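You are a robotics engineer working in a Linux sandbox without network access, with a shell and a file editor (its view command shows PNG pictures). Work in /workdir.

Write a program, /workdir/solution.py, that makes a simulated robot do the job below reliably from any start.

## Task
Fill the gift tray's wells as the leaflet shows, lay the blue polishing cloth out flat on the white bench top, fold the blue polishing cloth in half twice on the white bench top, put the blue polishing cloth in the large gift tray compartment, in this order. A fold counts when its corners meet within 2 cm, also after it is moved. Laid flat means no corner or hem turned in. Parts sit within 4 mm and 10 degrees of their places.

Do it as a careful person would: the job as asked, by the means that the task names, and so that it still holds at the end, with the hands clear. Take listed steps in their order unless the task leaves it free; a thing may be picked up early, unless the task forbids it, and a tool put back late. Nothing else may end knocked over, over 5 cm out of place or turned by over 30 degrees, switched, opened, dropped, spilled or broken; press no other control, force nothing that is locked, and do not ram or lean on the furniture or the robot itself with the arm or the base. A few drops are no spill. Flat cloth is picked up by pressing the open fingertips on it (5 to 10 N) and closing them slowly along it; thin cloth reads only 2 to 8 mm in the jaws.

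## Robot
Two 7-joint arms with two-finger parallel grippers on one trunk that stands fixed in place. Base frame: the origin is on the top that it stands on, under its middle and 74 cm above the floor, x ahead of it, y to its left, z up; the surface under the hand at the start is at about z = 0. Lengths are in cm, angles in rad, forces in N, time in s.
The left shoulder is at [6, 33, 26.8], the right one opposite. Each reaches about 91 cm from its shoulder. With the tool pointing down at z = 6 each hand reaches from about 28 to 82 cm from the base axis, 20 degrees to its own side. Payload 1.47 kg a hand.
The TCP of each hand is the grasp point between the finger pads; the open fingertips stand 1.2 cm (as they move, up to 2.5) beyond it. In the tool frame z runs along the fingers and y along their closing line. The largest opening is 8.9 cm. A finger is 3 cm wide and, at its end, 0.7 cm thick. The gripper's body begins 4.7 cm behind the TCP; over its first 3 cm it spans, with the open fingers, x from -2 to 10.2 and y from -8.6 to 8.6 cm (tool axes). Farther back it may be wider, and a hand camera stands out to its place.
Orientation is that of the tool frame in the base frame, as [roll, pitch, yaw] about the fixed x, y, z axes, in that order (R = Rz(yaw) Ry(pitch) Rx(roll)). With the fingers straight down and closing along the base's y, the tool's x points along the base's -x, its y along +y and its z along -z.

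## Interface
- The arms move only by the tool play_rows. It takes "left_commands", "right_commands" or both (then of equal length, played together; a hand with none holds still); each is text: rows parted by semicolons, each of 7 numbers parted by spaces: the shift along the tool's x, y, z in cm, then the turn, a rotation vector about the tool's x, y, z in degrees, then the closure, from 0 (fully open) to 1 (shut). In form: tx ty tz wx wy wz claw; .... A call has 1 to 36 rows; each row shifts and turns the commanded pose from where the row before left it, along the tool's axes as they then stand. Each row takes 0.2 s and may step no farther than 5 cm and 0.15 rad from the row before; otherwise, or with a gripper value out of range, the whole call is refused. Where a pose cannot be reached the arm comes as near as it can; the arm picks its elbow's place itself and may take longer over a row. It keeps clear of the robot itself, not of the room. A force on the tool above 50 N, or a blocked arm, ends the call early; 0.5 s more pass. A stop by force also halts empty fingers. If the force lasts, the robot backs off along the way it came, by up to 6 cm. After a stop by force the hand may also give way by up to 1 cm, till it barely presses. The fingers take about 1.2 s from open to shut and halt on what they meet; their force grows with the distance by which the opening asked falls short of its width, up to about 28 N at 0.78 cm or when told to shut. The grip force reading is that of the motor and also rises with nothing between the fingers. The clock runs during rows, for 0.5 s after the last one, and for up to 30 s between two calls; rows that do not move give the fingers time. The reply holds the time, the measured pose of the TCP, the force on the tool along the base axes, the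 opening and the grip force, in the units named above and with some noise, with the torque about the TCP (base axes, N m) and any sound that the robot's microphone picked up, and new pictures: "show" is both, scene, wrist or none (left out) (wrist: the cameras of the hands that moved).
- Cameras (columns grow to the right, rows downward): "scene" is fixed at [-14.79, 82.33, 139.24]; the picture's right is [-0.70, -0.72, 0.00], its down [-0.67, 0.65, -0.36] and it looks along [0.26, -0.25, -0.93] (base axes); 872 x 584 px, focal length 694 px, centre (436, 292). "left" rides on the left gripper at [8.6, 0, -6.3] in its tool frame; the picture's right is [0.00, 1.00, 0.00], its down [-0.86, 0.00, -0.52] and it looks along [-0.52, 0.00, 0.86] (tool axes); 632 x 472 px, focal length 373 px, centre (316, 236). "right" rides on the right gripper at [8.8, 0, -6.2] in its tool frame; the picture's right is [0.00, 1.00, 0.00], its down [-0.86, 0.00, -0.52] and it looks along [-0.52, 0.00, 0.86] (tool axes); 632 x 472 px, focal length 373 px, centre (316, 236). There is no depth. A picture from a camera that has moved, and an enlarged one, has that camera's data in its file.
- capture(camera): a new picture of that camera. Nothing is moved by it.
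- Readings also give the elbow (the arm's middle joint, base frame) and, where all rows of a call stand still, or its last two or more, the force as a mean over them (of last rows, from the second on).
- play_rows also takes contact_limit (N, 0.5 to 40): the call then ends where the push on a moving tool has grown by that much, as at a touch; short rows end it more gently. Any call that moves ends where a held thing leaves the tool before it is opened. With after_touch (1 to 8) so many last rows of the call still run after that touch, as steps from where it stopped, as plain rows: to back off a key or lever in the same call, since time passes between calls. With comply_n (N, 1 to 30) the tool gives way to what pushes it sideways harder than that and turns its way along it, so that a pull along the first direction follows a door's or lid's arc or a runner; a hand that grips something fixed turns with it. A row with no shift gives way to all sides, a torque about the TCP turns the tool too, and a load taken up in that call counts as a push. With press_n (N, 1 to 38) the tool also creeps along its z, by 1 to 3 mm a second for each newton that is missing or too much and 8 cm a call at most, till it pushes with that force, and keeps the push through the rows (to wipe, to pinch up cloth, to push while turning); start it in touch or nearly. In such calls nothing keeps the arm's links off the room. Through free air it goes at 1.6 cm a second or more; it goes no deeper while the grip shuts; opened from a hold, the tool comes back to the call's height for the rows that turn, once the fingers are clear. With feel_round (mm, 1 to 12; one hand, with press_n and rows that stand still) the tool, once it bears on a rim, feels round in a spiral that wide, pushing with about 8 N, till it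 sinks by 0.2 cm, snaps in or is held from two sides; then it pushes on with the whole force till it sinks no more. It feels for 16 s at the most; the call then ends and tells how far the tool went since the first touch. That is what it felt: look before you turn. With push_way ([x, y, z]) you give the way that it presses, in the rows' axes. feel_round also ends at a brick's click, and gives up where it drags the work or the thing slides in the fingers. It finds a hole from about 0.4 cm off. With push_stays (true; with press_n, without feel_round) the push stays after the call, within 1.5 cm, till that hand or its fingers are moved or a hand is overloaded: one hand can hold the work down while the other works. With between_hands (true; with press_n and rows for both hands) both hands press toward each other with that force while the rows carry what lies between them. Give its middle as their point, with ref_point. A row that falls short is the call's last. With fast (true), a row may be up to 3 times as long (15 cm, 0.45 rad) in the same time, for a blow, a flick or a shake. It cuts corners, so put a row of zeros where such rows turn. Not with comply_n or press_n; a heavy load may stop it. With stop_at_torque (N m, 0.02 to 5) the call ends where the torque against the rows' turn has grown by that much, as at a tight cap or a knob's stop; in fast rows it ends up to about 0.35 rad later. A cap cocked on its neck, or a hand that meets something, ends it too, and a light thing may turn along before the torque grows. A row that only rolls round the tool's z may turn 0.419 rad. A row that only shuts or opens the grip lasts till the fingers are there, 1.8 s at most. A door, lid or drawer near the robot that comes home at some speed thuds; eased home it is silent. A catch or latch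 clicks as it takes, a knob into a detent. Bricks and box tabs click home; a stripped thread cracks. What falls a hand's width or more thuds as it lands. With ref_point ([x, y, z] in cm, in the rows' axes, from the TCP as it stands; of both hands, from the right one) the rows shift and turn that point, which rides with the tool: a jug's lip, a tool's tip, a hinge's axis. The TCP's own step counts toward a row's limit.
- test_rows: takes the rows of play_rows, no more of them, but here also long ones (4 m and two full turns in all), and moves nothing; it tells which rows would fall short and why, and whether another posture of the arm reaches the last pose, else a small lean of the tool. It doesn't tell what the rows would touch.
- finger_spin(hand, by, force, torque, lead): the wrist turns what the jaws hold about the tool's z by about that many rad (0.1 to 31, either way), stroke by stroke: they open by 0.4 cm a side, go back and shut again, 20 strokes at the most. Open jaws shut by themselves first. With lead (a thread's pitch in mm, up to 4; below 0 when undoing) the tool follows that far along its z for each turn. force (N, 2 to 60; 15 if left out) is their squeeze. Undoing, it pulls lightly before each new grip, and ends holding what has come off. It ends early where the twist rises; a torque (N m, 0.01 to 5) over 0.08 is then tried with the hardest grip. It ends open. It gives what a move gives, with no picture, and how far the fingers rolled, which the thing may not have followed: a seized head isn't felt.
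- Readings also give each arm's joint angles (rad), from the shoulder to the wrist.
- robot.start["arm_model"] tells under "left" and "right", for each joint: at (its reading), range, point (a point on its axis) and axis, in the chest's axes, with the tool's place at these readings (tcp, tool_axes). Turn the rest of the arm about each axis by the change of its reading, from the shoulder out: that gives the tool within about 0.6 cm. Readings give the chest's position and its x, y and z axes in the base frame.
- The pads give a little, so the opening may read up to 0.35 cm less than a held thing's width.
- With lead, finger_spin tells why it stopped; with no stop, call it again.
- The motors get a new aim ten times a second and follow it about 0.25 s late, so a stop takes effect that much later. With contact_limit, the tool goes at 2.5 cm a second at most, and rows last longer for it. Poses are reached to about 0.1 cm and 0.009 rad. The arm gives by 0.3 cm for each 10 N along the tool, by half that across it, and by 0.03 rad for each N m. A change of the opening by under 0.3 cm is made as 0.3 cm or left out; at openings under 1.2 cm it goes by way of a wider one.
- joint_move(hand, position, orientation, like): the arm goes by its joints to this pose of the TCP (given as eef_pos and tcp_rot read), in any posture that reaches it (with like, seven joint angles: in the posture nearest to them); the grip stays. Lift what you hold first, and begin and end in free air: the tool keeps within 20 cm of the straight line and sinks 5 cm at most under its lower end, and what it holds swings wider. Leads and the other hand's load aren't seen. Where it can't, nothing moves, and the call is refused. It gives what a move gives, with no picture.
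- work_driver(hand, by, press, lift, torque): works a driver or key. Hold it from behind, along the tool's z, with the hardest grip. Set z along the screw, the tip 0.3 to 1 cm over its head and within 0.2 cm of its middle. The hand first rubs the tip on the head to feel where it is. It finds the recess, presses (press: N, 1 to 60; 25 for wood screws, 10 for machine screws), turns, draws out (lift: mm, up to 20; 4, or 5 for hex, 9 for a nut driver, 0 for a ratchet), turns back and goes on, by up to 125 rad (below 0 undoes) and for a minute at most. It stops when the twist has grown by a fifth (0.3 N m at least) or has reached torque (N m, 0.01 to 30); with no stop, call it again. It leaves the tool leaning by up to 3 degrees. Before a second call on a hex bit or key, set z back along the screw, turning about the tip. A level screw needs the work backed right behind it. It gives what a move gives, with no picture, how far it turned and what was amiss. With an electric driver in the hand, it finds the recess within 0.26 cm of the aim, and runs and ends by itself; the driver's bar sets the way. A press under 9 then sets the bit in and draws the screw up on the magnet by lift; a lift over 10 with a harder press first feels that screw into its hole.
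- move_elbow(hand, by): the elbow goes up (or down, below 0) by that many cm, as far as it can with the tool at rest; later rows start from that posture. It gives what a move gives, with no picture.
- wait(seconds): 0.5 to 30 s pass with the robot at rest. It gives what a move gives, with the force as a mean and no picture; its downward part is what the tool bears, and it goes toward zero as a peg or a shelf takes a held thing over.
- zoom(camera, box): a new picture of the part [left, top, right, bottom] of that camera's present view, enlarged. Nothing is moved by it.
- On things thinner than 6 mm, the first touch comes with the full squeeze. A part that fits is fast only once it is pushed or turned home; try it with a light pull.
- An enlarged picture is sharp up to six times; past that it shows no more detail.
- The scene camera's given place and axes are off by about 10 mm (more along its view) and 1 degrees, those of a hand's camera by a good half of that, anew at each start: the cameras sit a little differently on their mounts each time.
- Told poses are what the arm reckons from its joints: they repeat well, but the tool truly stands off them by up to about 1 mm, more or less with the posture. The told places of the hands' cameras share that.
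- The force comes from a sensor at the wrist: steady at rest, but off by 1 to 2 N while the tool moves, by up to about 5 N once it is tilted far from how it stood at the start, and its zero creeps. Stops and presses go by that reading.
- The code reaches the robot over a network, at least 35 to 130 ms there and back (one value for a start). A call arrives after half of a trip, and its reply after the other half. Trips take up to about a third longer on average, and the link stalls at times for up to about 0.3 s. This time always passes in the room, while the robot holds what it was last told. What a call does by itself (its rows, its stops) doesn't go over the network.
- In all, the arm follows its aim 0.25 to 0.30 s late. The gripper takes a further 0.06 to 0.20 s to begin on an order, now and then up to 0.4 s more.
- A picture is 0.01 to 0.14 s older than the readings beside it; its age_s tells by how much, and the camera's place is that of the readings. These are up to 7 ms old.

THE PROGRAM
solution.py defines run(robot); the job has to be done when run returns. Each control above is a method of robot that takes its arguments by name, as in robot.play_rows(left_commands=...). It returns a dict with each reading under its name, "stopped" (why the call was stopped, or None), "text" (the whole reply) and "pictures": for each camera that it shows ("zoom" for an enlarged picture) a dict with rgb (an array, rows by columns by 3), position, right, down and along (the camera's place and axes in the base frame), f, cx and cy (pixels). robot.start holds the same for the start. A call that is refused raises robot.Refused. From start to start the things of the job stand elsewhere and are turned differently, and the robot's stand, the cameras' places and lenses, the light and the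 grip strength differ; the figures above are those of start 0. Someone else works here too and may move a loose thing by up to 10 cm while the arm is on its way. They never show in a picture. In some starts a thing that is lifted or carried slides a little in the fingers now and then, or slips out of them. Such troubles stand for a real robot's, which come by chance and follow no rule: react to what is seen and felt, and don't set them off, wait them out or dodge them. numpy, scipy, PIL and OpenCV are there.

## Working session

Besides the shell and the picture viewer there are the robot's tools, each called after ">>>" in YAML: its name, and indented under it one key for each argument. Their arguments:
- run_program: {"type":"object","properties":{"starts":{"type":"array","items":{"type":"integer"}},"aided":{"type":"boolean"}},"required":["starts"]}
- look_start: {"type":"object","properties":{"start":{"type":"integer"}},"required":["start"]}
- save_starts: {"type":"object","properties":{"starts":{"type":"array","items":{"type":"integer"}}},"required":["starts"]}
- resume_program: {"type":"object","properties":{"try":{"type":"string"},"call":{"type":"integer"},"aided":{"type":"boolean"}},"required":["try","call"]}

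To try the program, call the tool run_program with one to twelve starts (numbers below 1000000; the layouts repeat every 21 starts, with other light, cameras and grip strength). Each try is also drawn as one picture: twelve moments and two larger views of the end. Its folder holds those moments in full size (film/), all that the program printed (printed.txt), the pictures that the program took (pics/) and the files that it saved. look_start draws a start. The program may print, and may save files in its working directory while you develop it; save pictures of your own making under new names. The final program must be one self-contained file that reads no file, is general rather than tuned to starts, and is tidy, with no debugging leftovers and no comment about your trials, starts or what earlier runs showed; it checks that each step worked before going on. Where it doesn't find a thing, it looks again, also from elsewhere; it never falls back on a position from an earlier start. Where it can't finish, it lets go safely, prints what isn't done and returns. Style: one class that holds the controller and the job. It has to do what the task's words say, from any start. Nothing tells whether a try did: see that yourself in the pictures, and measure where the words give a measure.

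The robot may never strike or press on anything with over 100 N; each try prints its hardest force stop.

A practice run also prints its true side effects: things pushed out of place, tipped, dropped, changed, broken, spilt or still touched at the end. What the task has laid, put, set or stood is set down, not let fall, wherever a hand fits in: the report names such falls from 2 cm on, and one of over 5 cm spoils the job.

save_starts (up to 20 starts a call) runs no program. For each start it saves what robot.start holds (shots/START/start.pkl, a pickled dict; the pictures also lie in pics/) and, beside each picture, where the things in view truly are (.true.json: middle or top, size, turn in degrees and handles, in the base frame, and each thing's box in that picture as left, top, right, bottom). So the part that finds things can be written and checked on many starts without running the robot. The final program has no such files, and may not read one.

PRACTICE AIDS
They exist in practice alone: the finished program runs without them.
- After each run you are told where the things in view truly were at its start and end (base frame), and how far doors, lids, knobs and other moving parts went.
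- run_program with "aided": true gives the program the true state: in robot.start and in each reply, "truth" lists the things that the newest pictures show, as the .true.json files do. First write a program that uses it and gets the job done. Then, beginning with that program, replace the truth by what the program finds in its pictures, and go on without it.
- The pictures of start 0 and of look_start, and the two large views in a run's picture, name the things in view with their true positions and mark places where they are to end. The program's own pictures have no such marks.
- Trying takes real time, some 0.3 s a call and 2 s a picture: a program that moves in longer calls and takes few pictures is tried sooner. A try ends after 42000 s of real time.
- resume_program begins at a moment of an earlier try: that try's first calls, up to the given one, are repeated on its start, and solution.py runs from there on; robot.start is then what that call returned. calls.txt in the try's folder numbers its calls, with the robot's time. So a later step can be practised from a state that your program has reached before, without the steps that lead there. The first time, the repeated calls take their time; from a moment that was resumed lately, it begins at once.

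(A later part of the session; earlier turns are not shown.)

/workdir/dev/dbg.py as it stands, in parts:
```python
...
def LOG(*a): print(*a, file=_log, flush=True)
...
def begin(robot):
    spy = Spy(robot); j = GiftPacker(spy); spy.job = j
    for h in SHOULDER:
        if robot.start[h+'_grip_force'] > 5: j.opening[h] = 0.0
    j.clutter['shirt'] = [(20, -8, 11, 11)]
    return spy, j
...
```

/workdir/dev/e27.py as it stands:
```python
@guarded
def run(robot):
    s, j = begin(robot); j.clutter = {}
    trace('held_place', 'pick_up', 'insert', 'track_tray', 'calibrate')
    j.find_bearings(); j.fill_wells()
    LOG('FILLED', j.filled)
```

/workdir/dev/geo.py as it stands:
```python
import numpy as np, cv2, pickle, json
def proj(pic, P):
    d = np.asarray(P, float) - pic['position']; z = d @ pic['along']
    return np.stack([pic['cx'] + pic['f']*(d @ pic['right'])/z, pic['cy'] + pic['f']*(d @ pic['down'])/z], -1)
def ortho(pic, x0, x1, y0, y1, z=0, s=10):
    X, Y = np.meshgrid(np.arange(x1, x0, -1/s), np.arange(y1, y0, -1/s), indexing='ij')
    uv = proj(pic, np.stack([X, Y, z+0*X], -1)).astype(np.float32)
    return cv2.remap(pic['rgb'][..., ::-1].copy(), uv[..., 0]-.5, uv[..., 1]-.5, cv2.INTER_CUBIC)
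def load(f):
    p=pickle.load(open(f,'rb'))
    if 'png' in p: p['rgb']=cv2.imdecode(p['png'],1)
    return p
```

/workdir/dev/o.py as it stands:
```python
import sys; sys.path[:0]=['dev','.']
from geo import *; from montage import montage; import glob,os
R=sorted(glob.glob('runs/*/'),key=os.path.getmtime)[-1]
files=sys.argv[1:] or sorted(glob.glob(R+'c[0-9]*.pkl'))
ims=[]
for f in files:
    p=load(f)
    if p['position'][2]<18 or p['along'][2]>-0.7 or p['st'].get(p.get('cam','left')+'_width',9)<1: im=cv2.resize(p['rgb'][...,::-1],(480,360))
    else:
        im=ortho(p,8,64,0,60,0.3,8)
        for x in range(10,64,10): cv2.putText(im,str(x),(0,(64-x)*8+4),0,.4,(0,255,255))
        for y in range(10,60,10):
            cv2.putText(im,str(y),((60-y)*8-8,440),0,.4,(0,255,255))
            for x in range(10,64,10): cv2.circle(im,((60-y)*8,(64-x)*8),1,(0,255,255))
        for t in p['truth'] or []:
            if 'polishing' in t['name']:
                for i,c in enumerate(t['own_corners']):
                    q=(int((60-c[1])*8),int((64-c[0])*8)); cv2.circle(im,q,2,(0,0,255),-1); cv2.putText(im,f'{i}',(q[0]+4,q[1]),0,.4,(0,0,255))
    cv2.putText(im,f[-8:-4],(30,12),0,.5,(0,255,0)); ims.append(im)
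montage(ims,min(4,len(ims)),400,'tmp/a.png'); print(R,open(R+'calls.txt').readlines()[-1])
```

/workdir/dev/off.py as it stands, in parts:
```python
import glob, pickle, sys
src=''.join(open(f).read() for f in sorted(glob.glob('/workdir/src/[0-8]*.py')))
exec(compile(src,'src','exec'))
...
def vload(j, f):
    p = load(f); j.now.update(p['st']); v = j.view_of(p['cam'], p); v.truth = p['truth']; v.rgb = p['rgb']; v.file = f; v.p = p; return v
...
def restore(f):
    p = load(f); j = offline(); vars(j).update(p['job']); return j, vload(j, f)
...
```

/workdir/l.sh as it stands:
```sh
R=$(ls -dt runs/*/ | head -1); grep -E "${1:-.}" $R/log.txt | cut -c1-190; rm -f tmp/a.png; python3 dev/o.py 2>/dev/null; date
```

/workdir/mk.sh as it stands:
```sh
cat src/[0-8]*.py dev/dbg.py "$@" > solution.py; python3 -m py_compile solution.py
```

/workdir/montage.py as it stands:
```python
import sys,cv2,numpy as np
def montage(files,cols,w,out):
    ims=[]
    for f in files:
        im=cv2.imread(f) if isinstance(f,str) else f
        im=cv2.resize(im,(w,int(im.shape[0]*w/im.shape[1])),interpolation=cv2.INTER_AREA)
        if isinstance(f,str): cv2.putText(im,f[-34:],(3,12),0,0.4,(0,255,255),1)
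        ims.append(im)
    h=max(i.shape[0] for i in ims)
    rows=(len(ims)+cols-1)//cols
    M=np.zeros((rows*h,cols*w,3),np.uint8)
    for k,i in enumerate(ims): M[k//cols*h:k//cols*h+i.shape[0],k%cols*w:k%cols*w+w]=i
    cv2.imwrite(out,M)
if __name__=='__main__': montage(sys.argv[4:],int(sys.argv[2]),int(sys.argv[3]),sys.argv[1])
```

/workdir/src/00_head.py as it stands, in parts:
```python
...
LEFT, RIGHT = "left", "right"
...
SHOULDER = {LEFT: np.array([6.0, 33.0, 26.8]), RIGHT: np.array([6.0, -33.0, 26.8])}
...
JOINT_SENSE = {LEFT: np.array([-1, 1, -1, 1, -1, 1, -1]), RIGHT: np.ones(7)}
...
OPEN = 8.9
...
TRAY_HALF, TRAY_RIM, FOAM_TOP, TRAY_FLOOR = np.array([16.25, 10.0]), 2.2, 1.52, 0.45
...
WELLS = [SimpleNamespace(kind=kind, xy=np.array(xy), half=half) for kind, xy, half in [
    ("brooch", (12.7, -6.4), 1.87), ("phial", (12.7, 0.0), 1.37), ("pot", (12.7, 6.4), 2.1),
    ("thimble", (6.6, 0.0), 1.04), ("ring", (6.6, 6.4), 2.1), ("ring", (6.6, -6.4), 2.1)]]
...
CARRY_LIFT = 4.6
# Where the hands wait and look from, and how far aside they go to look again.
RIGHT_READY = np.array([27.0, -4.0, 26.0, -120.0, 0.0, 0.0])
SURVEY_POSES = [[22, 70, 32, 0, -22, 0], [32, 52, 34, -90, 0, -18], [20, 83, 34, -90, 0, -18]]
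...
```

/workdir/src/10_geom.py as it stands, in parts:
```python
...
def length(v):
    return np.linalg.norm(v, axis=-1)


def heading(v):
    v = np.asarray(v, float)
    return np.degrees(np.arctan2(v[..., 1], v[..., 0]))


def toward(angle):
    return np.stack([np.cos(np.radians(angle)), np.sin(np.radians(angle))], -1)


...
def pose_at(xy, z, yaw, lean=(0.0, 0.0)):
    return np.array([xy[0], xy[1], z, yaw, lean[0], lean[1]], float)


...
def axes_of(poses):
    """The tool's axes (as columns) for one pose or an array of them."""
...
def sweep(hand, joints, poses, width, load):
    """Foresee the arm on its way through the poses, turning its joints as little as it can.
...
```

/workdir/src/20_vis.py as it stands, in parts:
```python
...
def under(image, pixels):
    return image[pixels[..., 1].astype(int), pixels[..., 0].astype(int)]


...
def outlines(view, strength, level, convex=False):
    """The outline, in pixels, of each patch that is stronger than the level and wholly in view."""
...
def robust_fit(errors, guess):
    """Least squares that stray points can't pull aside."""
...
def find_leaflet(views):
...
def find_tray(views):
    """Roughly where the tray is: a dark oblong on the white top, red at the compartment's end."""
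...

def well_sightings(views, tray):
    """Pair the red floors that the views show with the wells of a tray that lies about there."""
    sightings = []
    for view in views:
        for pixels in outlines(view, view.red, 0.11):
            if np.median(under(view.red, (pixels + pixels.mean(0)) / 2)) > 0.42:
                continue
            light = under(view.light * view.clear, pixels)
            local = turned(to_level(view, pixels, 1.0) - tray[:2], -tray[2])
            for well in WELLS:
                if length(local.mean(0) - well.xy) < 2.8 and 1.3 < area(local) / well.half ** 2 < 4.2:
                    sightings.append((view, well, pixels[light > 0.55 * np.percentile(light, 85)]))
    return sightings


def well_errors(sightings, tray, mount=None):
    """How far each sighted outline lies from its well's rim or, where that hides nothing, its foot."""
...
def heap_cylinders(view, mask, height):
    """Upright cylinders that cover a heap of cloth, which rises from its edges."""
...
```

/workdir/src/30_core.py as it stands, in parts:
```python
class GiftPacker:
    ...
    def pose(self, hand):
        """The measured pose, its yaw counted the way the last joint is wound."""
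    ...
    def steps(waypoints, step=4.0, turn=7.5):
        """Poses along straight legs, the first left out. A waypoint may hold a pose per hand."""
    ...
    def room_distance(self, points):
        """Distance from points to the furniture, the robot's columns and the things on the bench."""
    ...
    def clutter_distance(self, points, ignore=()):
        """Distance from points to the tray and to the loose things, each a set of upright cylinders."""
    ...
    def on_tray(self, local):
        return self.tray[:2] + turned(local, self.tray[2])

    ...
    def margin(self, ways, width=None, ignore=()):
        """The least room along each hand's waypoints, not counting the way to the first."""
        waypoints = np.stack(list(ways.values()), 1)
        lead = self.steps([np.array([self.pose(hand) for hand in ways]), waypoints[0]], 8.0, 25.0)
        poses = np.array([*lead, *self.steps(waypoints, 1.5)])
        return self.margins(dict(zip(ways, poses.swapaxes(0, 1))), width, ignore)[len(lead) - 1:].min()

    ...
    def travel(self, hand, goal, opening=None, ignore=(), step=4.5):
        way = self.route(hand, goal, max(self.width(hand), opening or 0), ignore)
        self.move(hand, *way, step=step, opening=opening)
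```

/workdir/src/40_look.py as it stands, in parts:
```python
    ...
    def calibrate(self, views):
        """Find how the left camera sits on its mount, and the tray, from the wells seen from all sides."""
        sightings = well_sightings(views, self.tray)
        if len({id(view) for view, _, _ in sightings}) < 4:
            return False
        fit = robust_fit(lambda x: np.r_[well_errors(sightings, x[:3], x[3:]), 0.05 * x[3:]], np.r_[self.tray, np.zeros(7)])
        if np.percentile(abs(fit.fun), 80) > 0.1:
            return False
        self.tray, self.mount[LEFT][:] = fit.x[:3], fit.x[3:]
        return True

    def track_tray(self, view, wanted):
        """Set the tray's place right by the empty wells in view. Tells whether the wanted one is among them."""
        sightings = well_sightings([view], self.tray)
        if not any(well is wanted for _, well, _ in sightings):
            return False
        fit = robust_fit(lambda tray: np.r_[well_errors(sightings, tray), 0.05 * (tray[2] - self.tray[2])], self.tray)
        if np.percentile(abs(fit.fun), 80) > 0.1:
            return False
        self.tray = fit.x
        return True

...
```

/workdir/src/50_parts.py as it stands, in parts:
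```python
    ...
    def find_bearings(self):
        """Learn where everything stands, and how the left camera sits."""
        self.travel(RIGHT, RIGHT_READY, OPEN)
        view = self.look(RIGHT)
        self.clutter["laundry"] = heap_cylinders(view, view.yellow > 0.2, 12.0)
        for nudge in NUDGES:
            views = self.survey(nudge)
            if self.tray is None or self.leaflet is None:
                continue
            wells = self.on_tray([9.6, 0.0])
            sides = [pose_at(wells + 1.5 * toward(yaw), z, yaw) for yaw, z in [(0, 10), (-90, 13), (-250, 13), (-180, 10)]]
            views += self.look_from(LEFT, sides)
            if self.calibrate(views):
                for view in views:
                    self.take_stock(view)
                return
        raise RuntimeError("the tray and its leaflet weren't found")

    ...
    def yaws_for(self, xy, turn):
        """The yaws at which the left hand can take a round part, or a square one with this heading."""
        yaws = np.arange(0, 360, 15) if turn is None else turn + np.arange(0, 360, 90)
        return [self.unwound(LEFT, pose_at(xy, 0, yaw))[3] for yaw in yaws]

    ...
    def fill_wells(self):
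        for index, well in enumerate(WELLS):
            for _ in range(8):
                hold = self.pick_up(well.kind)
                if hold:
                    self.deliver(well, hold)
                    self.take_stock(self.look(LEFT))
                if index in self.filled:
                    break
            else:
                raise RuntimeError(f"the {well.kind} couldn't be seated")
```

>>> run_program:
  starts: [0,3,8,15]
  aided: true

```text
start 0: the program ran to its end; ended at 258 s after 175 calls; force stops 0; side effects: none; picture: runs/048_start0/film.png
truly, at the start (base frame, cm): gift tray middle [23.1, 80.3, 1.1], turned -88.0 degrees; napkin ring middle [45.9, 43.6, 1.4], turned -110.0 degrees; thimble middle [36.8, 26.2, 1.4], turned -66.0 degrees; napkin ring middle [30.1, 62.7, 1.4], turned -126.0 degrees; pill pot middle [29.4, 32.3, 1.6], turned -116.0 degrees; polish phial middle [34.5, 46.4, 2.6], turned -54.0 degrees; brooch mount middle [10.3, 95.4, 1.3], turned -62.0 degrees; blue polishing cloth middle [19.5, 44.7, 1.6], its own corners [[13.7, 49.4, 0.1], [9.6, 43.4, 1.0], [29.2, 41.0, 0.1], [22.7, 53.4, 0.1]], 26% lying open; white bench top top [29.6, 19.2, 0.0], turned -90.0 degrees; large gift tray compartment top [16.8, 80.1, 0.4], turned -88.0 degrees; yellow t-shirt middle [19.9, -7.1, 3.2], its own corners (two of the hem, then the upper outer ends) [[12.0, -7.5, 0.1], [19.2, -6.7, 0.1], [24.8, -16.9, 0.1], [14.4, 0.6, 0.1]], the middle of its top edge [28.3, -9.3, 0.5], 20% lying open
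truly, at the end (base frame, cm): gift tray middle [23.1, 80.3, 1.1], turned -88.0 degrees; napkin ring middle [26.9, 83.6, 3.1], turned -174.0 degrees; thimble middle [29.6, 80.6, 1.9], turned -51.0 degrees; napkin ring middle [19.0, 80.4, 1.9], turned 54.0 degrees; pill pot middle [35.5, 87.2, 2.1], turned -117.0 degrees; polish phial middle [35.7, 80.8, 3.1], turned -53.0 degrees; brooch mount middle [36.0, 74.4, 1.8], turned -88.0 degrees; blue polishing cloth middle [19.5, 44.7, 1.6], its own corners [[13.7, 49.4, 0.1], [9.6, 43.4, 1.0], [29.2, 41.0, 0.1], [22.7, 53.4, 0.1]], 26% lying open; large gift tray compartment top [16.8, 80.1, 0.4], turned -88.0 degrees; yellow t-shirt middle [19.9, -7.1, 3.2], its own corners (two of the hem, then the upper outer ends) [[12.0, -7.5, 0.1], [19.2, -6.7, 0.1], [24.8, -16.9, 0.1], [14.4, 0.6, 0.1]], the middle of its top edge [28.3, -9.3, 0.5], 20% lying open; leaflet middle [52.0, 72.0, 13.3], turned -88.0 degrees
FAIL RuntimeError('stopped in row 5 (left hand): the held thing left the tool; the commanded pose is now the measured one')

start 3: the program ran to its end; ended at 175 s after 110 calls; force stops 0; side effects: gift thimble is still touched; picture: runs/048_start3/film.png
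truly, at the start (base frame, cm): gift tray middle [24.7, 80.4, 1.1], turned -92.0 degrees; napkin ring middle [38.3, 51.7, 1.4], turned -97.0 degrees; thimble middle [38.3, 28.3, 1.4], turned -91.0 degrees; napkin ring middle [34.8, 64.2, 1.4], turned -72.0 degrees; pill pot middle [27.7, 32.5, 1.6], turned -110.0 degrees; polish phial middle [28.1, 52.6, 2.6], turned -91.0 degrees; brooch mount middle [4.1, 95.1, 1.3], turned -110.0 degrees; blue polishing cloth middle [19.5, 44.7, 1.6], its own corners [[13.6, 49.4, 0.1], [9.6, 43.4, 1.0], [29.2, 41.0, 0.1], [22.7, 53.4, 0.1]], 26% lying open; white bench top top [29.6, 19.2, 0.0], turned -90.0 degrees; large gift tray compartment top [18.5, 80.6, 0.4], turned -92.0 degrees; yellow t-shirt middle [19.9, -7.1, 3.2], its own corners (two of the hem, then the upper outer ends) [[12.0, -7.5, 0.1], [19.2, -6.7, 0.1], [24.8, -16.9, 0.1], [14.4, 0.6, 0.1]], the middle of its top edge [28.3, -9.3, 0.5], 20% lying open
truly, at the end (base frame, cm): gift tray middle [24.7, 80.4, 1.1], turned -92.0 degrees; napkin ring middle [38.3, 51.7, 1.4], turned -97.0 degrees; thimble middle [20.2, 83.8, 31.6], turned 104.0 degrees; napkin ring middle [34.8, 64.2, 1.4], turned -72.0 degrees; pill pot middle [37.6, 86.5, 2.1], turned -51.0 degrees; polish phial middle [37.4, 80.0, 3.1], turned -90.0 degrees; brooch mount middle [37.3, 73.7, 1.8], turned 178.0 degrees; blue polishing cloth middle [19.5, 44.7, 1.6], its own corners [[13.6, 49.4, 0.1], [9.6, 43.4, 1.0], [29.2, 41.0, 0.1], [22.7, 53.4, 0.1]], 26% lying open; white bench top top [29.6, 19.2, 0.0], turned -90.0 degrees; large gift tray compartment top [18.5, 80.6, 0.4], turned -92.0 degrees; yellow t-shirt middle [19.9, -7.1, 3.2], its own corners (two of the hem, then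 the upper outer ends) [[12.0, -7.5, 0.1], [19.2, -6.7, 0.1], [24.8, -16.9, 0.1], [14.4, 0.6, 0.1]], the middle of its top edge [28.3, -9.3, 0.5], 20% lying open; leaflet middle [53.0, 70.0, 13.3], turned -90.0 degrees
FAIL RuntimeError('no room for the left hand')

start 8: the program ran to its end; ended at 310 s after 208 calls; force stops 0; side effects: none; picture: runs/048_start8/film.png
truly, at the start (base frame, cm): gift tray middle [14.2, 80.4, 1.1], turned -94.0 degrees; napkin ring middle [25.6, 55.0, 1.4], turned -91.0 degrees; thimble middle [38.7, 29.5, 1.4], turned -56.0 degrees; napkin ring middle [37.0, 64.5, 1.4], turned -52.0 degrees; pill pot middle [31.5, 32.2, 1.6], turned -99.0 degrees; polish phial middle [35.2, 48.3, 2.6], turned -126.0 degrees; brooch mount middle [14.2, 96.0, 1.3], turned -99.0 degrees; blue polishing cloth middle [19.5, 44.7, 1.6], its own corners [[13.7, 49.4, 0.1], [9.6, 43.4, 1.0], [29.2, 41.0, 0.1], [22.7, 53.4, 0.1]], 26% lying open; white bench top top [29.6, 19.2, 0.0], turned -90.0 degrees; large gift tray compartment top [8.0, 80.9, 0.4], turned -94.0 degrees; yellow t-shirt middle [19.9, -7.1, 3.2], its own corners (two of the hem, then the upper outer ends) [[12.0, -7.5, 0.1], [19.2, -6.7, 0.1], [24.8, -16.9, 0.1], [14.4, 0.6, 0.1]], the middle of its top edge [28.3, -9.3, 0.5], 20% lying open
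truly, at the end (base frame, cm): gift tray middle [14.2, 80.5, 1.1], turned -94.0 degrees; napkin ring middle [10.0, 80.7, 1.9], turned 100.0 degrees; thimble middle [20.7, 80.0, 1.9], turned -55.0 degrees; napkin ring middle [38.2, 54.9, 6.4], turned -49.0 degrees; pill pot middle [27.3, 85.9, 2.1], turned -112.0 degrees; polish phial middle [26.9, 79.5, 3.1], turned -126.0 degrees; brooch mount middle [26.4, 73.1, 1.8], turned -94.0 degrees; blue polishing cloth middle [19.5, 44.7, 1.6], its own corners [[13.7, 49.4, 0.1], [9.6, 43.4, 1.0], [29.2, 41.0, 0.1], [22.7, 53.4, 0.1]], 26% lying open; white bench top top [29.6, 19.2, 0.0], turned -90.0 degrees; large gift tray compartment top [8.0, 80.9, 0.4], turned -94.0 degrees; yellow t-shirt middle [19.9, -7.1, 3.2], its own corners (two of the hem, then the upper outer ends) [[12.0, -7.5, 0.1], [19.2, -6.7, 0.1], [24.8, -16.9, 0.1], [14.4, 0.6, 0.1]], the middle of its top edge [28.3, -9.3, 0.5], 20% lying open; leaflet middle [51.9, 72.7, 13.3], turned -87.0 degrees
FAIL RuntimeError('stopped in row 13 (left hand): the held thing left the tool; the commanded pose is now the measured one')

start 15: the program ran to its end; ended at 444 s after 296 calls; force stops 0; side effects: none; picture: runs/048_start15/film.png
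truly, at the start (base frame, cm): gift tray middle [16.4, 70.4, 1.1], turned -87.0 degrees; napkin ring middle [34.5, 51.3, 1.4], turned -61.0 degrees; thimble middle [36.1, 44.8, 1.4], turned -70.0 degrees; napkin ring middle [38.1, 69.9, 1.4], turned -86.0 degrees; pill pot middle [26.1, 32.1, 1.6], turned -68.0 degrees; polish phial middle [37.9, 59.2, 2.6], turned -89.0 degrees; brooch mount middle [9.2, 94.3, 1.3], turned -89.0 degrees; blue polishing cloth middle [19.5, 44.7, 1.6], its own corners [[13.7, 49.4, 0.1], [9.6, 43.4, 1.0], [29.2, 41.0, 0.1], [22.7, 53.4, 0.1]], 26% lying open; white bench top top [29.6, 19.2, 0.0], turned -90.0 degrees; large gift tray compartment top [10.1, 70.1, 0.4], turned -87.0 degrees; yellow t-shirt middle [19.9, -7.1, 3.2], its own corners (two of the hem, then the upper outer ends) [[12.0, -7.5, 0.1], [19.2, -6.7, 0.1], [24.8, -16.9, 0.1], [14.4, 0.6, 0.1]], the middle of its top edge [28.3, -9.3, 0.5], 20% lying open
truly, at the end (base frame, cm): gift tray middle [16.4, 70.4, 1.1], turned -87.0 degrees; napkin ring middle [12.1, 70.4, 4.7], turned -60.0 degrees; thimble middle [22.9, 70.8, 1.9], turned -70.0 degrees; napkin ring middle [12.2, 70.3, 1.9], turned 64.0 degrees; pill pot middle [28.8, 77.5, 2.1], turned 34.0 degrees; polish phial middle [29.1, 71.1, 3.1], turned -44.0 degrees; brooch mount middle [29.4, 64.7, 1.8], turned -87.0 degrees; blue polishing cloth middle [19.5, 44.7, 1.6], its own corners [[13.7, 49.4, 0.1], [9.6, 43.4, 1.0], [29.2, 41.0, 0.1], [22.7, 53.4, 0.1]], 26% lying open; white bench top top [29.6, 19.2, 0.0], turned -90.0 degrees; large gift tray compartment top [10.1, 70.1, 0.4], turned -87.0 degrees; yellow t-shirt middle [19.9, -7.1, 3.2], its own corners (two of the hem, then the upper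 outer ends) [[12.0, -7.5, 0.1], [19.2, -6.7, 0.1], [24.8, -16.9, 0.1], [14.4, 0.6, 0.1]], the middle of its top edge [28.3, -9.3, 0.5], 20% lying open; leaflet middle [52.1, 72.1, 13.3], turned -88.0 degrees
FAIL RuntimeError('no upright ring was found')
```

```bash
cd /workdir && for n in 0 8; do echo == $n; grep -nE "=|!!|grip " runs/048_start$n/log.txt | grep -E "   =|!!|pick_up>grip" | sed -n '/thimble/,$p' | sed -E 's/ z=.* w=/ w=/' | cut -c1-170; done; tail -25 runs/048_start3/log.txt | cut -c1-150 | grep -v File
```

```text
== 0
94:   = pick_up {kind=thimble drop=4.01 ahead=-0.03 turn=None seen=-0.07 square=True} 
97:   = track_tray True [23.15 79.53  9.09]
98:   = held_place -0.07 
102:   = insert True 
112:#116 [182s t=167] fill_wells>g>pick_up>grip l [ 30.09  62.7    4.32 105.4   -0.08  -0.26] w=4.0 g=26.3 q3,7=0.1,-2.2
114:   = held_place -0.07 
116:   = pick_up {kind=ring drop=4.32 ahead=0.01 turn=None seen=-0.07 square=True} 
119:   = track_tray False [23.15 79.53  9.09]
128:   = track_tray False [23.31 80.47  3.12]
137:   = track_tray False [23.31 80.47  3.12]
154:#168 [295s t=249] fill_wells>g>pick_up>grip l [ 45.92  43.62   4.46 -74.86   0.25   0.3 ] w=3.81 g=21.5 q3,7=0.0,1.6
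156:   = held_place -0.03 
158:   = pick_up {kind=ring drop=4.46 ahead=0.02 turn=None seen=-0.03 square=True} 
161:   = track_tray False [23.31 80.47  3.12]
163:    !! stopped in row 5 (left hand): the held thing left the tool; the commanded pose is now the measured one
== 8
121:   = pick_up {kind=thimble drop=3.98 ahead=-0.02 turn=None seen=-0.05 square=True} 
124:   = track_tray True [14.2  80.39 -4.05]
125:   = held_place -0.06 
129:   = insert True 
139:#146 [230s t=212] fill_wells>g>pick_up>grip l [25.55 54.97  4.42 74.98 -0.04  0.19] w=4.0 g=25.9 q3,7=0.3,-2.8
141:   = held_place 0.05 
143:   = pick_up {kind=ring drop=4.42 ahead=0.02 turn=None seen=0.05 square=True} 
146:   = track_tray False [14.2  80.39 -4.05]
155:   = track_tray False [14.2  80.39 -4.05]
164:   = track_tray False [14.2  80.39 -4.05]
181:#198 [334s t=294] fill_wells>g>pick_up>grip l [ 37.04  64.53   4.38 -90.22   0.21   0.17] w=3.8 g=25.7 q3,7=-0.1,0.7
183:   = held_place -0.01 
185:   = pick_up {kind=ring drop=4.38 ahead=0.04 turn=None seen=-0.01 square=True} 
188:   = track_tray False [14.2  80.39 -4.05]
192:    !! heard: thud
193:    !! stopped in row 13 (left hand): the held thing left the tool; the commanded pose is now the measured one
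   = track_tray False [24.77 80.45 -1.8 ]
#101 [179s t=165] survey>look_from>travel>move l [ 22.83  70.97  30.24 -21.64 -20.22   0.14] z=30.24 F=[-0.3 -0.3 -0.3] M=[ 4. -4.  1.] w=1.77 g=24.7 
#102 [180s t=166] survey>look_from>travel>move l [ 22.03  70.04  32.04   0.07 -22.     0.06] z=32.04 F=[ 0.   0.  -0.2] M=[0. 0. 0.] w=1.77 g=25.3 q3,
#104 cap left fill_wells>deliver>survey>look_from>look
#105 [187s t=170] survey>look_from>travel>move l [ 32.03  52.    33.97 -89.71   0.06 -17.99] z=33.97 F=[-0.2  0.  -0.3] M=[-1. -2. -1.] w=1.77 g=25.3 
#107 cap left fill_wells>deliver>survey>look_from>look
#108 [192s t=174] survey>look_from>travel>move l [ 20.14  83.09  34.07 -90.09   0.06 -18.22] z=34.07 F=[-0.6 -0.2 -0.4] M=[ 3. -8. -3.] w=1.77 g=25.3 
#110 cap left fill_wells>deliver>survey>look_from>look
FAIL Traceback (most recent call last):
    try: f(robot)
         ~^^^^^^^
    j.find_bearings(); j.fill_wells()
                       ~~~~~~~~~~~~^^
    self.deliver(well, hold)
    ~~~~~~~~~~~~^^^^^^^^^^^^
    lookout = self.best_way(LEFT, ways, self.width(LEFT) + 0.6, ["tray"], twists / 300)[0]
              ~~~~~~~~~~~~~^^^^^^^^^^^^^^^^^^^^^^^^^^^^^^^^^^^^^^^^^^^^^^^^^^^^^^^^^^^^
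    raise RuntimeError(f"no room for the {hand} hand")
RuntimeError: no room for the left hand
```

```bash
cd /workdir && grep -n "cap left fill_wells>deliver>look" runs/048_start{0,3}/log.txt | tr '\n' ' ' | sed 's/cap left fill_wells>deliver>look//g'; cat > tmp/x.py <<'E'
exec(open('dev/off.py').read()); ims=[]
F=[f for d in (0,3) for f in sorted(glob.glob(f'runs/048_start{d}/c*.pkl')) if pickle.load(open(f,'rb'))['who'].endswith('deliver>look')]
for f in [F[3],F[4],F[-2],F[-1]]:
    j,v=restore(f); im=(255*(v.rgb[...,::-1]/255.)**0.7).astype(np.uint8).copy()
    for px in outlines(v,v.red,0.11):
        for q in px: cv2.circle(im,tuple(q.astype(int)),1,(255,0,0))
    for _,w,px in well_sightings([v],j.tray):
        for q in px: cv2.circle(im,tuple(q.astype(int)),2,(0,255,0))
    ims.append(im); print(f,j.tray,len(j.clutter['cloth']))
montage(ims,2,560,'tmp/a.png')
E
python3 tmp/x.py
```

```text
runs/048_start0/log.txt:29:#37  runs/048_start0/log.txt:51:#58  runs/048_start0/log.txt:73:#79  runs/048_start0/log.txt:96:#101  runs/048_start0/log.txt:118:#122  runs/048_start0/log.txt:127:#134  runs/048_start0/log.txt:136:#146  runs/048_start0/log.txt:160:#174  runs/048_start3/log.txt:29:#37  runs/048_start3/log.txt:51:#58  runs/048_start3/log.txt:73:#79  runs/048_start3/log.txt:95:#100  runs/048_start0/c101.pkl [23.08 80.34  2.01] 53
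runs/048_start0/c122.pkl [23.15 79.53  9.09] 53
runs/048_start3/c079.pkl [24.75 80.45 -2.03] 53
runs/048_start3/c100.pkl [24.77 80.45 -1.8 ] 53
```

View /workdir/tmp/a.png

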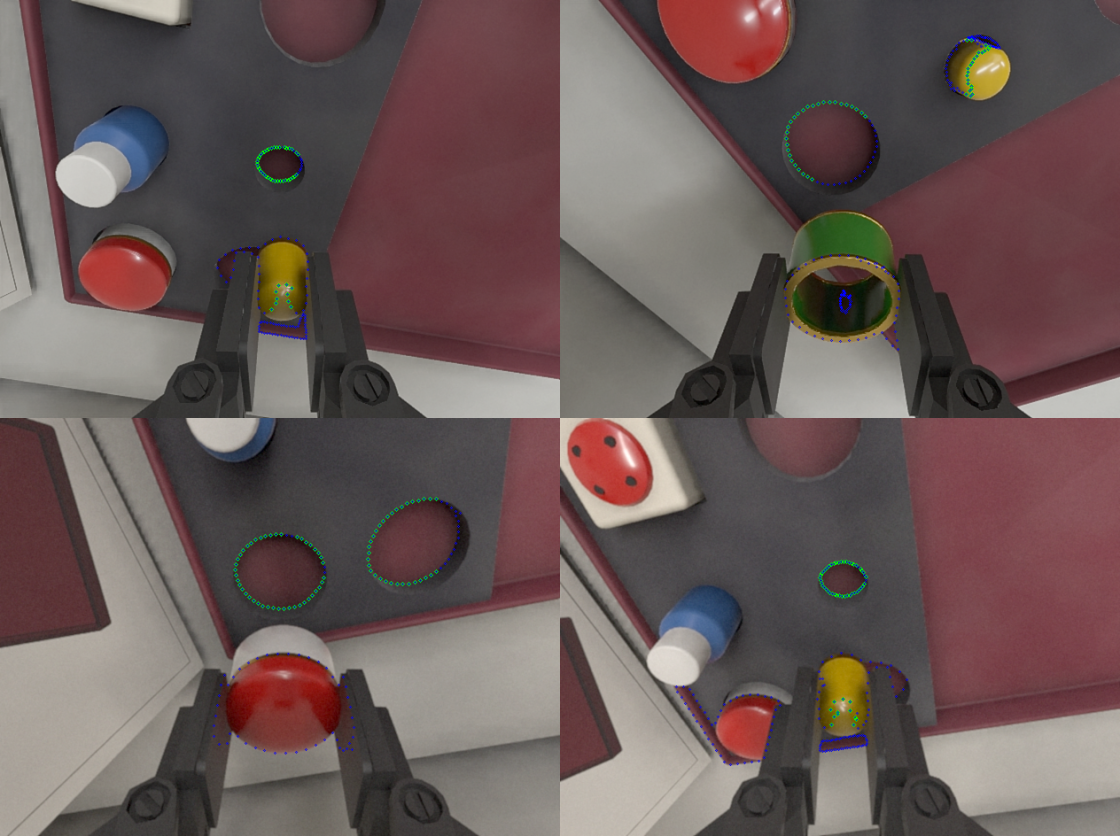

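```bash
cd /workdir && cat > tmp/x.py <<'E'
exec(open('dev/off.py').read())
j,v=restore('runs/048_start3/c110.pkl'); V=[vload(j,f'runs/048_start3/c{n}.pkl') for n in (104,107,110)]
print(j.leaflet,find_leaflet(V),j.tray,find_tray(V),[len(heap_cylinders(v,v.blue>0.15,6.5)) for v in V], [(p.kind,p.xy) for p in j.loose], j.load)
xy=j.on_tray(WELLS[3].xy)
for yaw in j.yaws_for(xy,None)[::2]:
    way=[pose_at(xy+a*toward(yaw),4+up,yaw) for a,up in [(2.5, CARRY_LIFT), (0, CARRY_LIFT), (0, TRAY_FLOOR)]]
    print(yaw, j.margin({LEFT:way},2.4,['tray']))
E
python3 tmp/x.py
```

```text
[43.   70.47 -0.62] [43.   70.31  0.  ] [24.77 80.45 -1.8 ] [24.72 80.47  0.  ] [0, 49, 13] [('ring', array([38.39, 51.59])), ('ring', array([34.74, 64.28]))] {'left': [[7, np.float64(0.5), np.float64(0.0), np.float64(3.47), 0.5], [7, np.float64(0.25000000000000006), np.float64(0.4330127018922193), np.float64(3.47), 0.5], [7, np.float64(-0.2499999999999999), np.float64(0.43301270189221935), np.float64(3.47), 0.5], [7, np.float64(-0.5), np.float64(6.123233995736766e-17), np.float64(3.47), 0.5], [7, np.float64(-0.2500000000000002), np.float64(-0.4330127018922192), np.float64(3.47), 0.5], [7, np.float64(0.25000000000000006), np.float64(-0.4330127018922193), np.float64(3.47), 0.5]], 'right': []}
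0.0 -2.9942039498495134
30.0 -2.6602752807769416
60.0 -2.791297484026357
-270.0 -8.901430680596057
-240.0 -8.460304161204437
-210.0 -7.5570968461538595
-180.0 -6.886621806803381
-150.0 -6.367517046048047
-119.99999999999994 -5.665802105678603
-89.99999999999994 -4.8919199841343115
-59.99999999999994 -4.1505279655271625
-29.999999999999943 -3.511910288215372
```

```bash
cd /workdir && cat > tmp/x.py <<'E'
exec(open('dev/off.py').read())
j,v=restore('runs/048_start3/c110.pkl'); print(j.pose(LEFT), j.now['left_joint angles'], j.pose(RIGHT))
xy=j.on_tray(WELLS[3].xy); yaw=-90
way=[pose_at(xy+a*toward(yaw),4+up,yaw) for a,up in [(2.5, CARRY_LIFT), (0, CARRY_LIFT), (0, TRAY_FLOOR)]]
S=j.steps([j.pose(LEFT),*way],8,25); a=sweep(LEFT,j.now['left_joint angles'],S,2.4,j.load[LEFT]); print(a.room,a.joints,(j.room_distance(a.centres)-a.radii).min(1),(j.clutter_distance(a.centres,['tray'])-a.radii).min(1))
E
python3 tmp/x.py; grep -oE "^#[0-9]+|q3,7=.*" runs/048_start3/log.txt | tr '\n' ' ' | tail -c 500
```

```text
[ 20.18  83.03  34.14 -90.18   0.14 -18.22] [-2.7, -0.417, 1.23, 1.913, 0.398, 1.073, -0.005] [  26.95   -4.07   26.   -119.9    -0.24    0.  ]
[ 2.79  0.78 -1.54 -3.22 -4.32 -4.9 ] [-3.41 -0.72  2.23  1.92  0.74  0.88  0.01] [12.04 12.73 13.47 11.04 11.05  9.17] [91.5  11.7   6.67  2.55  2.42  1.1 ]
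1 #64 q3,7=0.8,0.1 #66 #67 q3,7=2.2,-2.3 #69 #70 q3,7=2.4,-2.4 #71 q3,7=2.6,-2.6 #72 q3,7=2.6,-2.6 #73 q3,7=2.6,-2.6 #75 #76 q3,7=2.6,-2.5 #77 q3,7=1.0,-2.5 #79 #80 q3,7=1.0,-2.4 #81 q3,7=1.0,-2.4 #82 q3,7=1.0,-2.4 #83 q3,7=1.0,-2.4 #84 q3,7=1.0,-2.4 #85 q3,7=1.0,-2.5 #87 #88 q3,7=2.2,-1.2 #90 #91 q3,7=2.2,-1.2 #92 q3,7=1.9,-1.4 #93 q3,7=1.9,-1.4 #94 q3,7=1.9,-1.4 #96 #97 q3,7=2.2,-1.2 #98 q3,7=1.1,-2.4 #100 #101 q3,7=0.9,0.9 #102 q3,7=0.9,1.3 #104 #105 q3,7=0.8,0.3 #107 #108 q3,7=1.2,-0.0 #110 
```

```bash
cd /workdir && cat > dev/e28.py <<'E'
@guarded
def run(robot):
    s, j = begin(robot)
    for by in (10, 3, 1):
        r = s.move_elbow(hand=LEFT, by=by); LOG(r['left_joint angles'], r['left_elbow'])
E
sh mk.sh dev/tp.py dev/e28.py; grep -l move_elbow runs/*/calls.txt
```

```text
runs/036_start1/calls.txt
runs/037_start1/calls.txt
```

>>> resume_program:
  try: "048_start3"
  call: 110

```text
start 3: the program ran to its end; ended at 178 s after 3 calls; force stops 0; side effects: gift thimble is still touched; picture: runs/049_start3/film.png
truly, at the start (base frame, cm): gift tray middle [24.7, 80.4, 1.1], turned -92.0 degrees; napkin ring middle [38.3, 51.7, 1.4], turned -97.0 degrees; thimble middle [38.3, 28.3, 1.4], turned -91.0 degrees; napkin ring middle [34.8, 64.2, 1.4], turned -72.0 degrees; pill pot middle [27.7, 32.5, 1.6], turned -110.0 degrees; polish phial middle [28.1, 52.6, 2.6], turned -91.0 degrees; brooch mount middle [4.1, 95.1, 1.3], turned -110.0 degrees; blue polishing cloth middle [19.5, 44.7, 1.6], its own corners [[13.6, 49.4, 0.1], [9.6, 43.4, 1.0], [29.2, 41.0, 0.1], [22.7, 53.4, 0.1]], 26% lying open; white bench top top [29.6, 19.2, 0.0], turned -90.0 degrees; large gift tray compartment top [18.5, 80.6, 0.4], turned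 -92.0 degrees; yellow t-shirt middle [19.9, -7.1, 3.2], its own corners (two of the hem, then the upper outer ends) [[12.0, -7.5, 0.1], [19.2, -6.7, 0.1], [24.8, -16.9, 0.1], [14.4, 0.6, 0.1]], the middle of its top edge [28.3, -9.3, 0.5], 20% lying open
truly, at the end (base frame, cm): gift tray middle [24.7, 80.4, 1.1], turned -92.0 degrees; napkin ring middle [38.3, 51.7, 1.4], turned -97.0 degrees; thimble middle [20.2, 83.8, 31.7], turned 104.0 degrees; napkin ring middle [34.8, 64.2, 1.4], turned -72.0 degrees; pill pot middle [37.6, 86.5, 2.1], turned -51.0 degrees; polish phial middle [37.4, 80.0, 3.1], turned -90.0 degrees; brooch mount middle [37.3, 73.7, 1.8], turned 178.0 degrees; blue polishing cloth middle [19.5, 44.7, 1.6], its own corners [[13.6, 49.4, 0.1], [9.6, 43.4, 1.0], [29.2, 41.0, 0.1], [22.7, 53.4, 0.1]], 26% lying open; large gift tray compartment top [18.5, 80.6, 0.4], turned -92.0 degrees; yellow t-shirt middle [19.9, -7.1, 3.2], its own corners (two of the hem, then the upper outer ends) [[12.0, -7.5, 0.1], [19.2, -6.7, 0.1], [24.8, -16.9, 0.1], [14.4, 0.6, 0.1]], the middle of its top edge [28.3, -9.3, 0.5], 20% lying open; leaflet middle [53.0, 70.0, 13.3], turned -90.0 degrees
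```

```bash
cd /workdir && sh l.sh
```

```text
#1 [1s t=176]  l [ 20.16  83.04  34.14 -90.18   0.14 -18.11] z=34.14 F=[-0.7  0.  -0.2] M=[ 0. -9. -2.] w=1.77 g=25.6 q3,7=1.1,0.2
    !! left hand out of reach, approached as far as the arm can: row 1
[-2.461, -0.241, 1.093, 1.922, 0.166, 1.025, 0.155] [12.5, 33.7, 55.8]
#2 [3s t=178]  l [ 20.17  83.05  34.11 -90.2    0.02 -18.22] z=34.11 F=[-0.6 -0.2 -0.2] M=[ 3. -7. -2.] w=1.77 g=25.2 q3,7=0.8,0.3
    !! left hand out of reach, approached as far as the arm can: row 1
[-2.087, -0.143, 0.777, 1.925, 0.017, 1.012, 0.262] [9.4, 34.41, 56.3]
#3 [4s t=178]  l [ 20.17  83.05  34.13 -90.18   0.14 -18.22] z=34.13 F=[-0.4  0.  -0.2] M=[ 0. -5. -2.] w=1.77 g=24.7 q3,7=0.8,0.3
[-2.087, -0.143, 0.778, 1.925, 0.017, 1.012, 0.262] [9.4, 34.41, 56.3]
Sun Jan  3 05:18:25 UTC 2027
```

```bash
cd /workdir && cat > dev/ed.py <<'E'
def ed(p, *pairs):
    p='/workdir/src/'+p+'.py'; s=open(p).read()
    for a,b in zip(pairs[::2],pairs[1::2]):
        assert s.count(a)==1, (p,a,s.count(a))
        s=s.replace(a,b)
    open(p,'w').write(s)
E
python3 - <<'E'
exec(open('dev/ed.py').read())
ed('00_head','RIGHT_READY = np.array([27.0, -4.0, 26.0, -120.0, 0.0, 0.0])','HOME = {LEFT: np.array([32.0, 58.0, 24.0, -135.0, 0.0, 0.0]), RIGHT: np.array([27.0, -4.0, 26.0, -120.0, 0.0, 0.0])}')
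ed('20_vis','''def well_sightings(views, tray):''','''def well_sightings(views, tray, wells):''',
'''            if np.median(under(view.red, (pixels + pixels.mean(0)) / 2)) > 0.42:
''','''            inside = (pixels + pixels.mean(0)) / 2
            if np.median(under(view.red, inside)) > 0.42 or np.median(under(view.yellow, inside)) > 0.08:
''','for well in WELLS:','for well in wells:')
ed('40_look','well_sightings(views, self.tray)','well_sightings(views, self.tray, WELLS)',
'''    def track_tray(self, view, wanted):
        """Set the tray's place right by the empty wells in view. Tells whether the wanted one is among them."""
        sightings = well_sightings([view], self.tray)
        if not any(well is wanted for _, well, _ in sightings):
            return False
        fit = robust_fit(lambda tray: np.r_[well_errors(sightings, tray), 0.05 * (tray[2] - self.tray[2])], self.tray)
''','''    def track_tray(self, view, well):
        """Set the tray's place right by an empty well. Tells whether that was seen about where it should be."""
        sightings = well_sightings([view], self.tray, [well])
        if not sightings:
            return False
        fit = robust_fit(lambda xy: well_errors(sightings, np.r_[xy, self.tray[2]]), self.tray[:2])
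''','''        if np.percentile(abs(fit.fun), 80) > 0.1:
            return False
        self.tray = fit.x
''','''        if np.percentile(abs(fit.fun), 80) > 0.1 or length(fit.x - self.tray[:2]) > 1.5:
            return False
        self.tray[:2] = fit.x
''')
ed('50_parts','self.travel(RIGHT, RIGHT_READY, OPEN)','self.go_home(RIGHT)','''            for _ in range(8):
''','''            for _ in range(8):
                self.go_home(LEFT)
''')
open('src/30_core.py','a').write('''
    def go_home(self, hand):
        """Go to the waiting place and there undo the twist that the upper arm has gathered."""
        home = HOME[hand]
        self.travel(hand, home)
        joints = np.array(self.now[hand + "_joint angles"])
        if abs(joints[2]) > 0.2:
            joints[:3] = np.radians(heading(home[:2] - SHOULDER[hand][:2])) * JOINT_SENSE[hand][0], 0.0, 0.0
            joints[4] = 0.0
            self.now.update(self.robot.joint_move(
                hand=hand, position=home[:3].tolist(), orientation=Rotation.from_matrix(axes_of(home)).as_euler("xyz").tolist(),
                like=sweep(hand, joints, np.tile(home, (3, 1)), OPEN, []).joints.tolist()))
''')
E
sh mk.sh dev/tp.py dev/e27.py
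```

```text
(no output)
```

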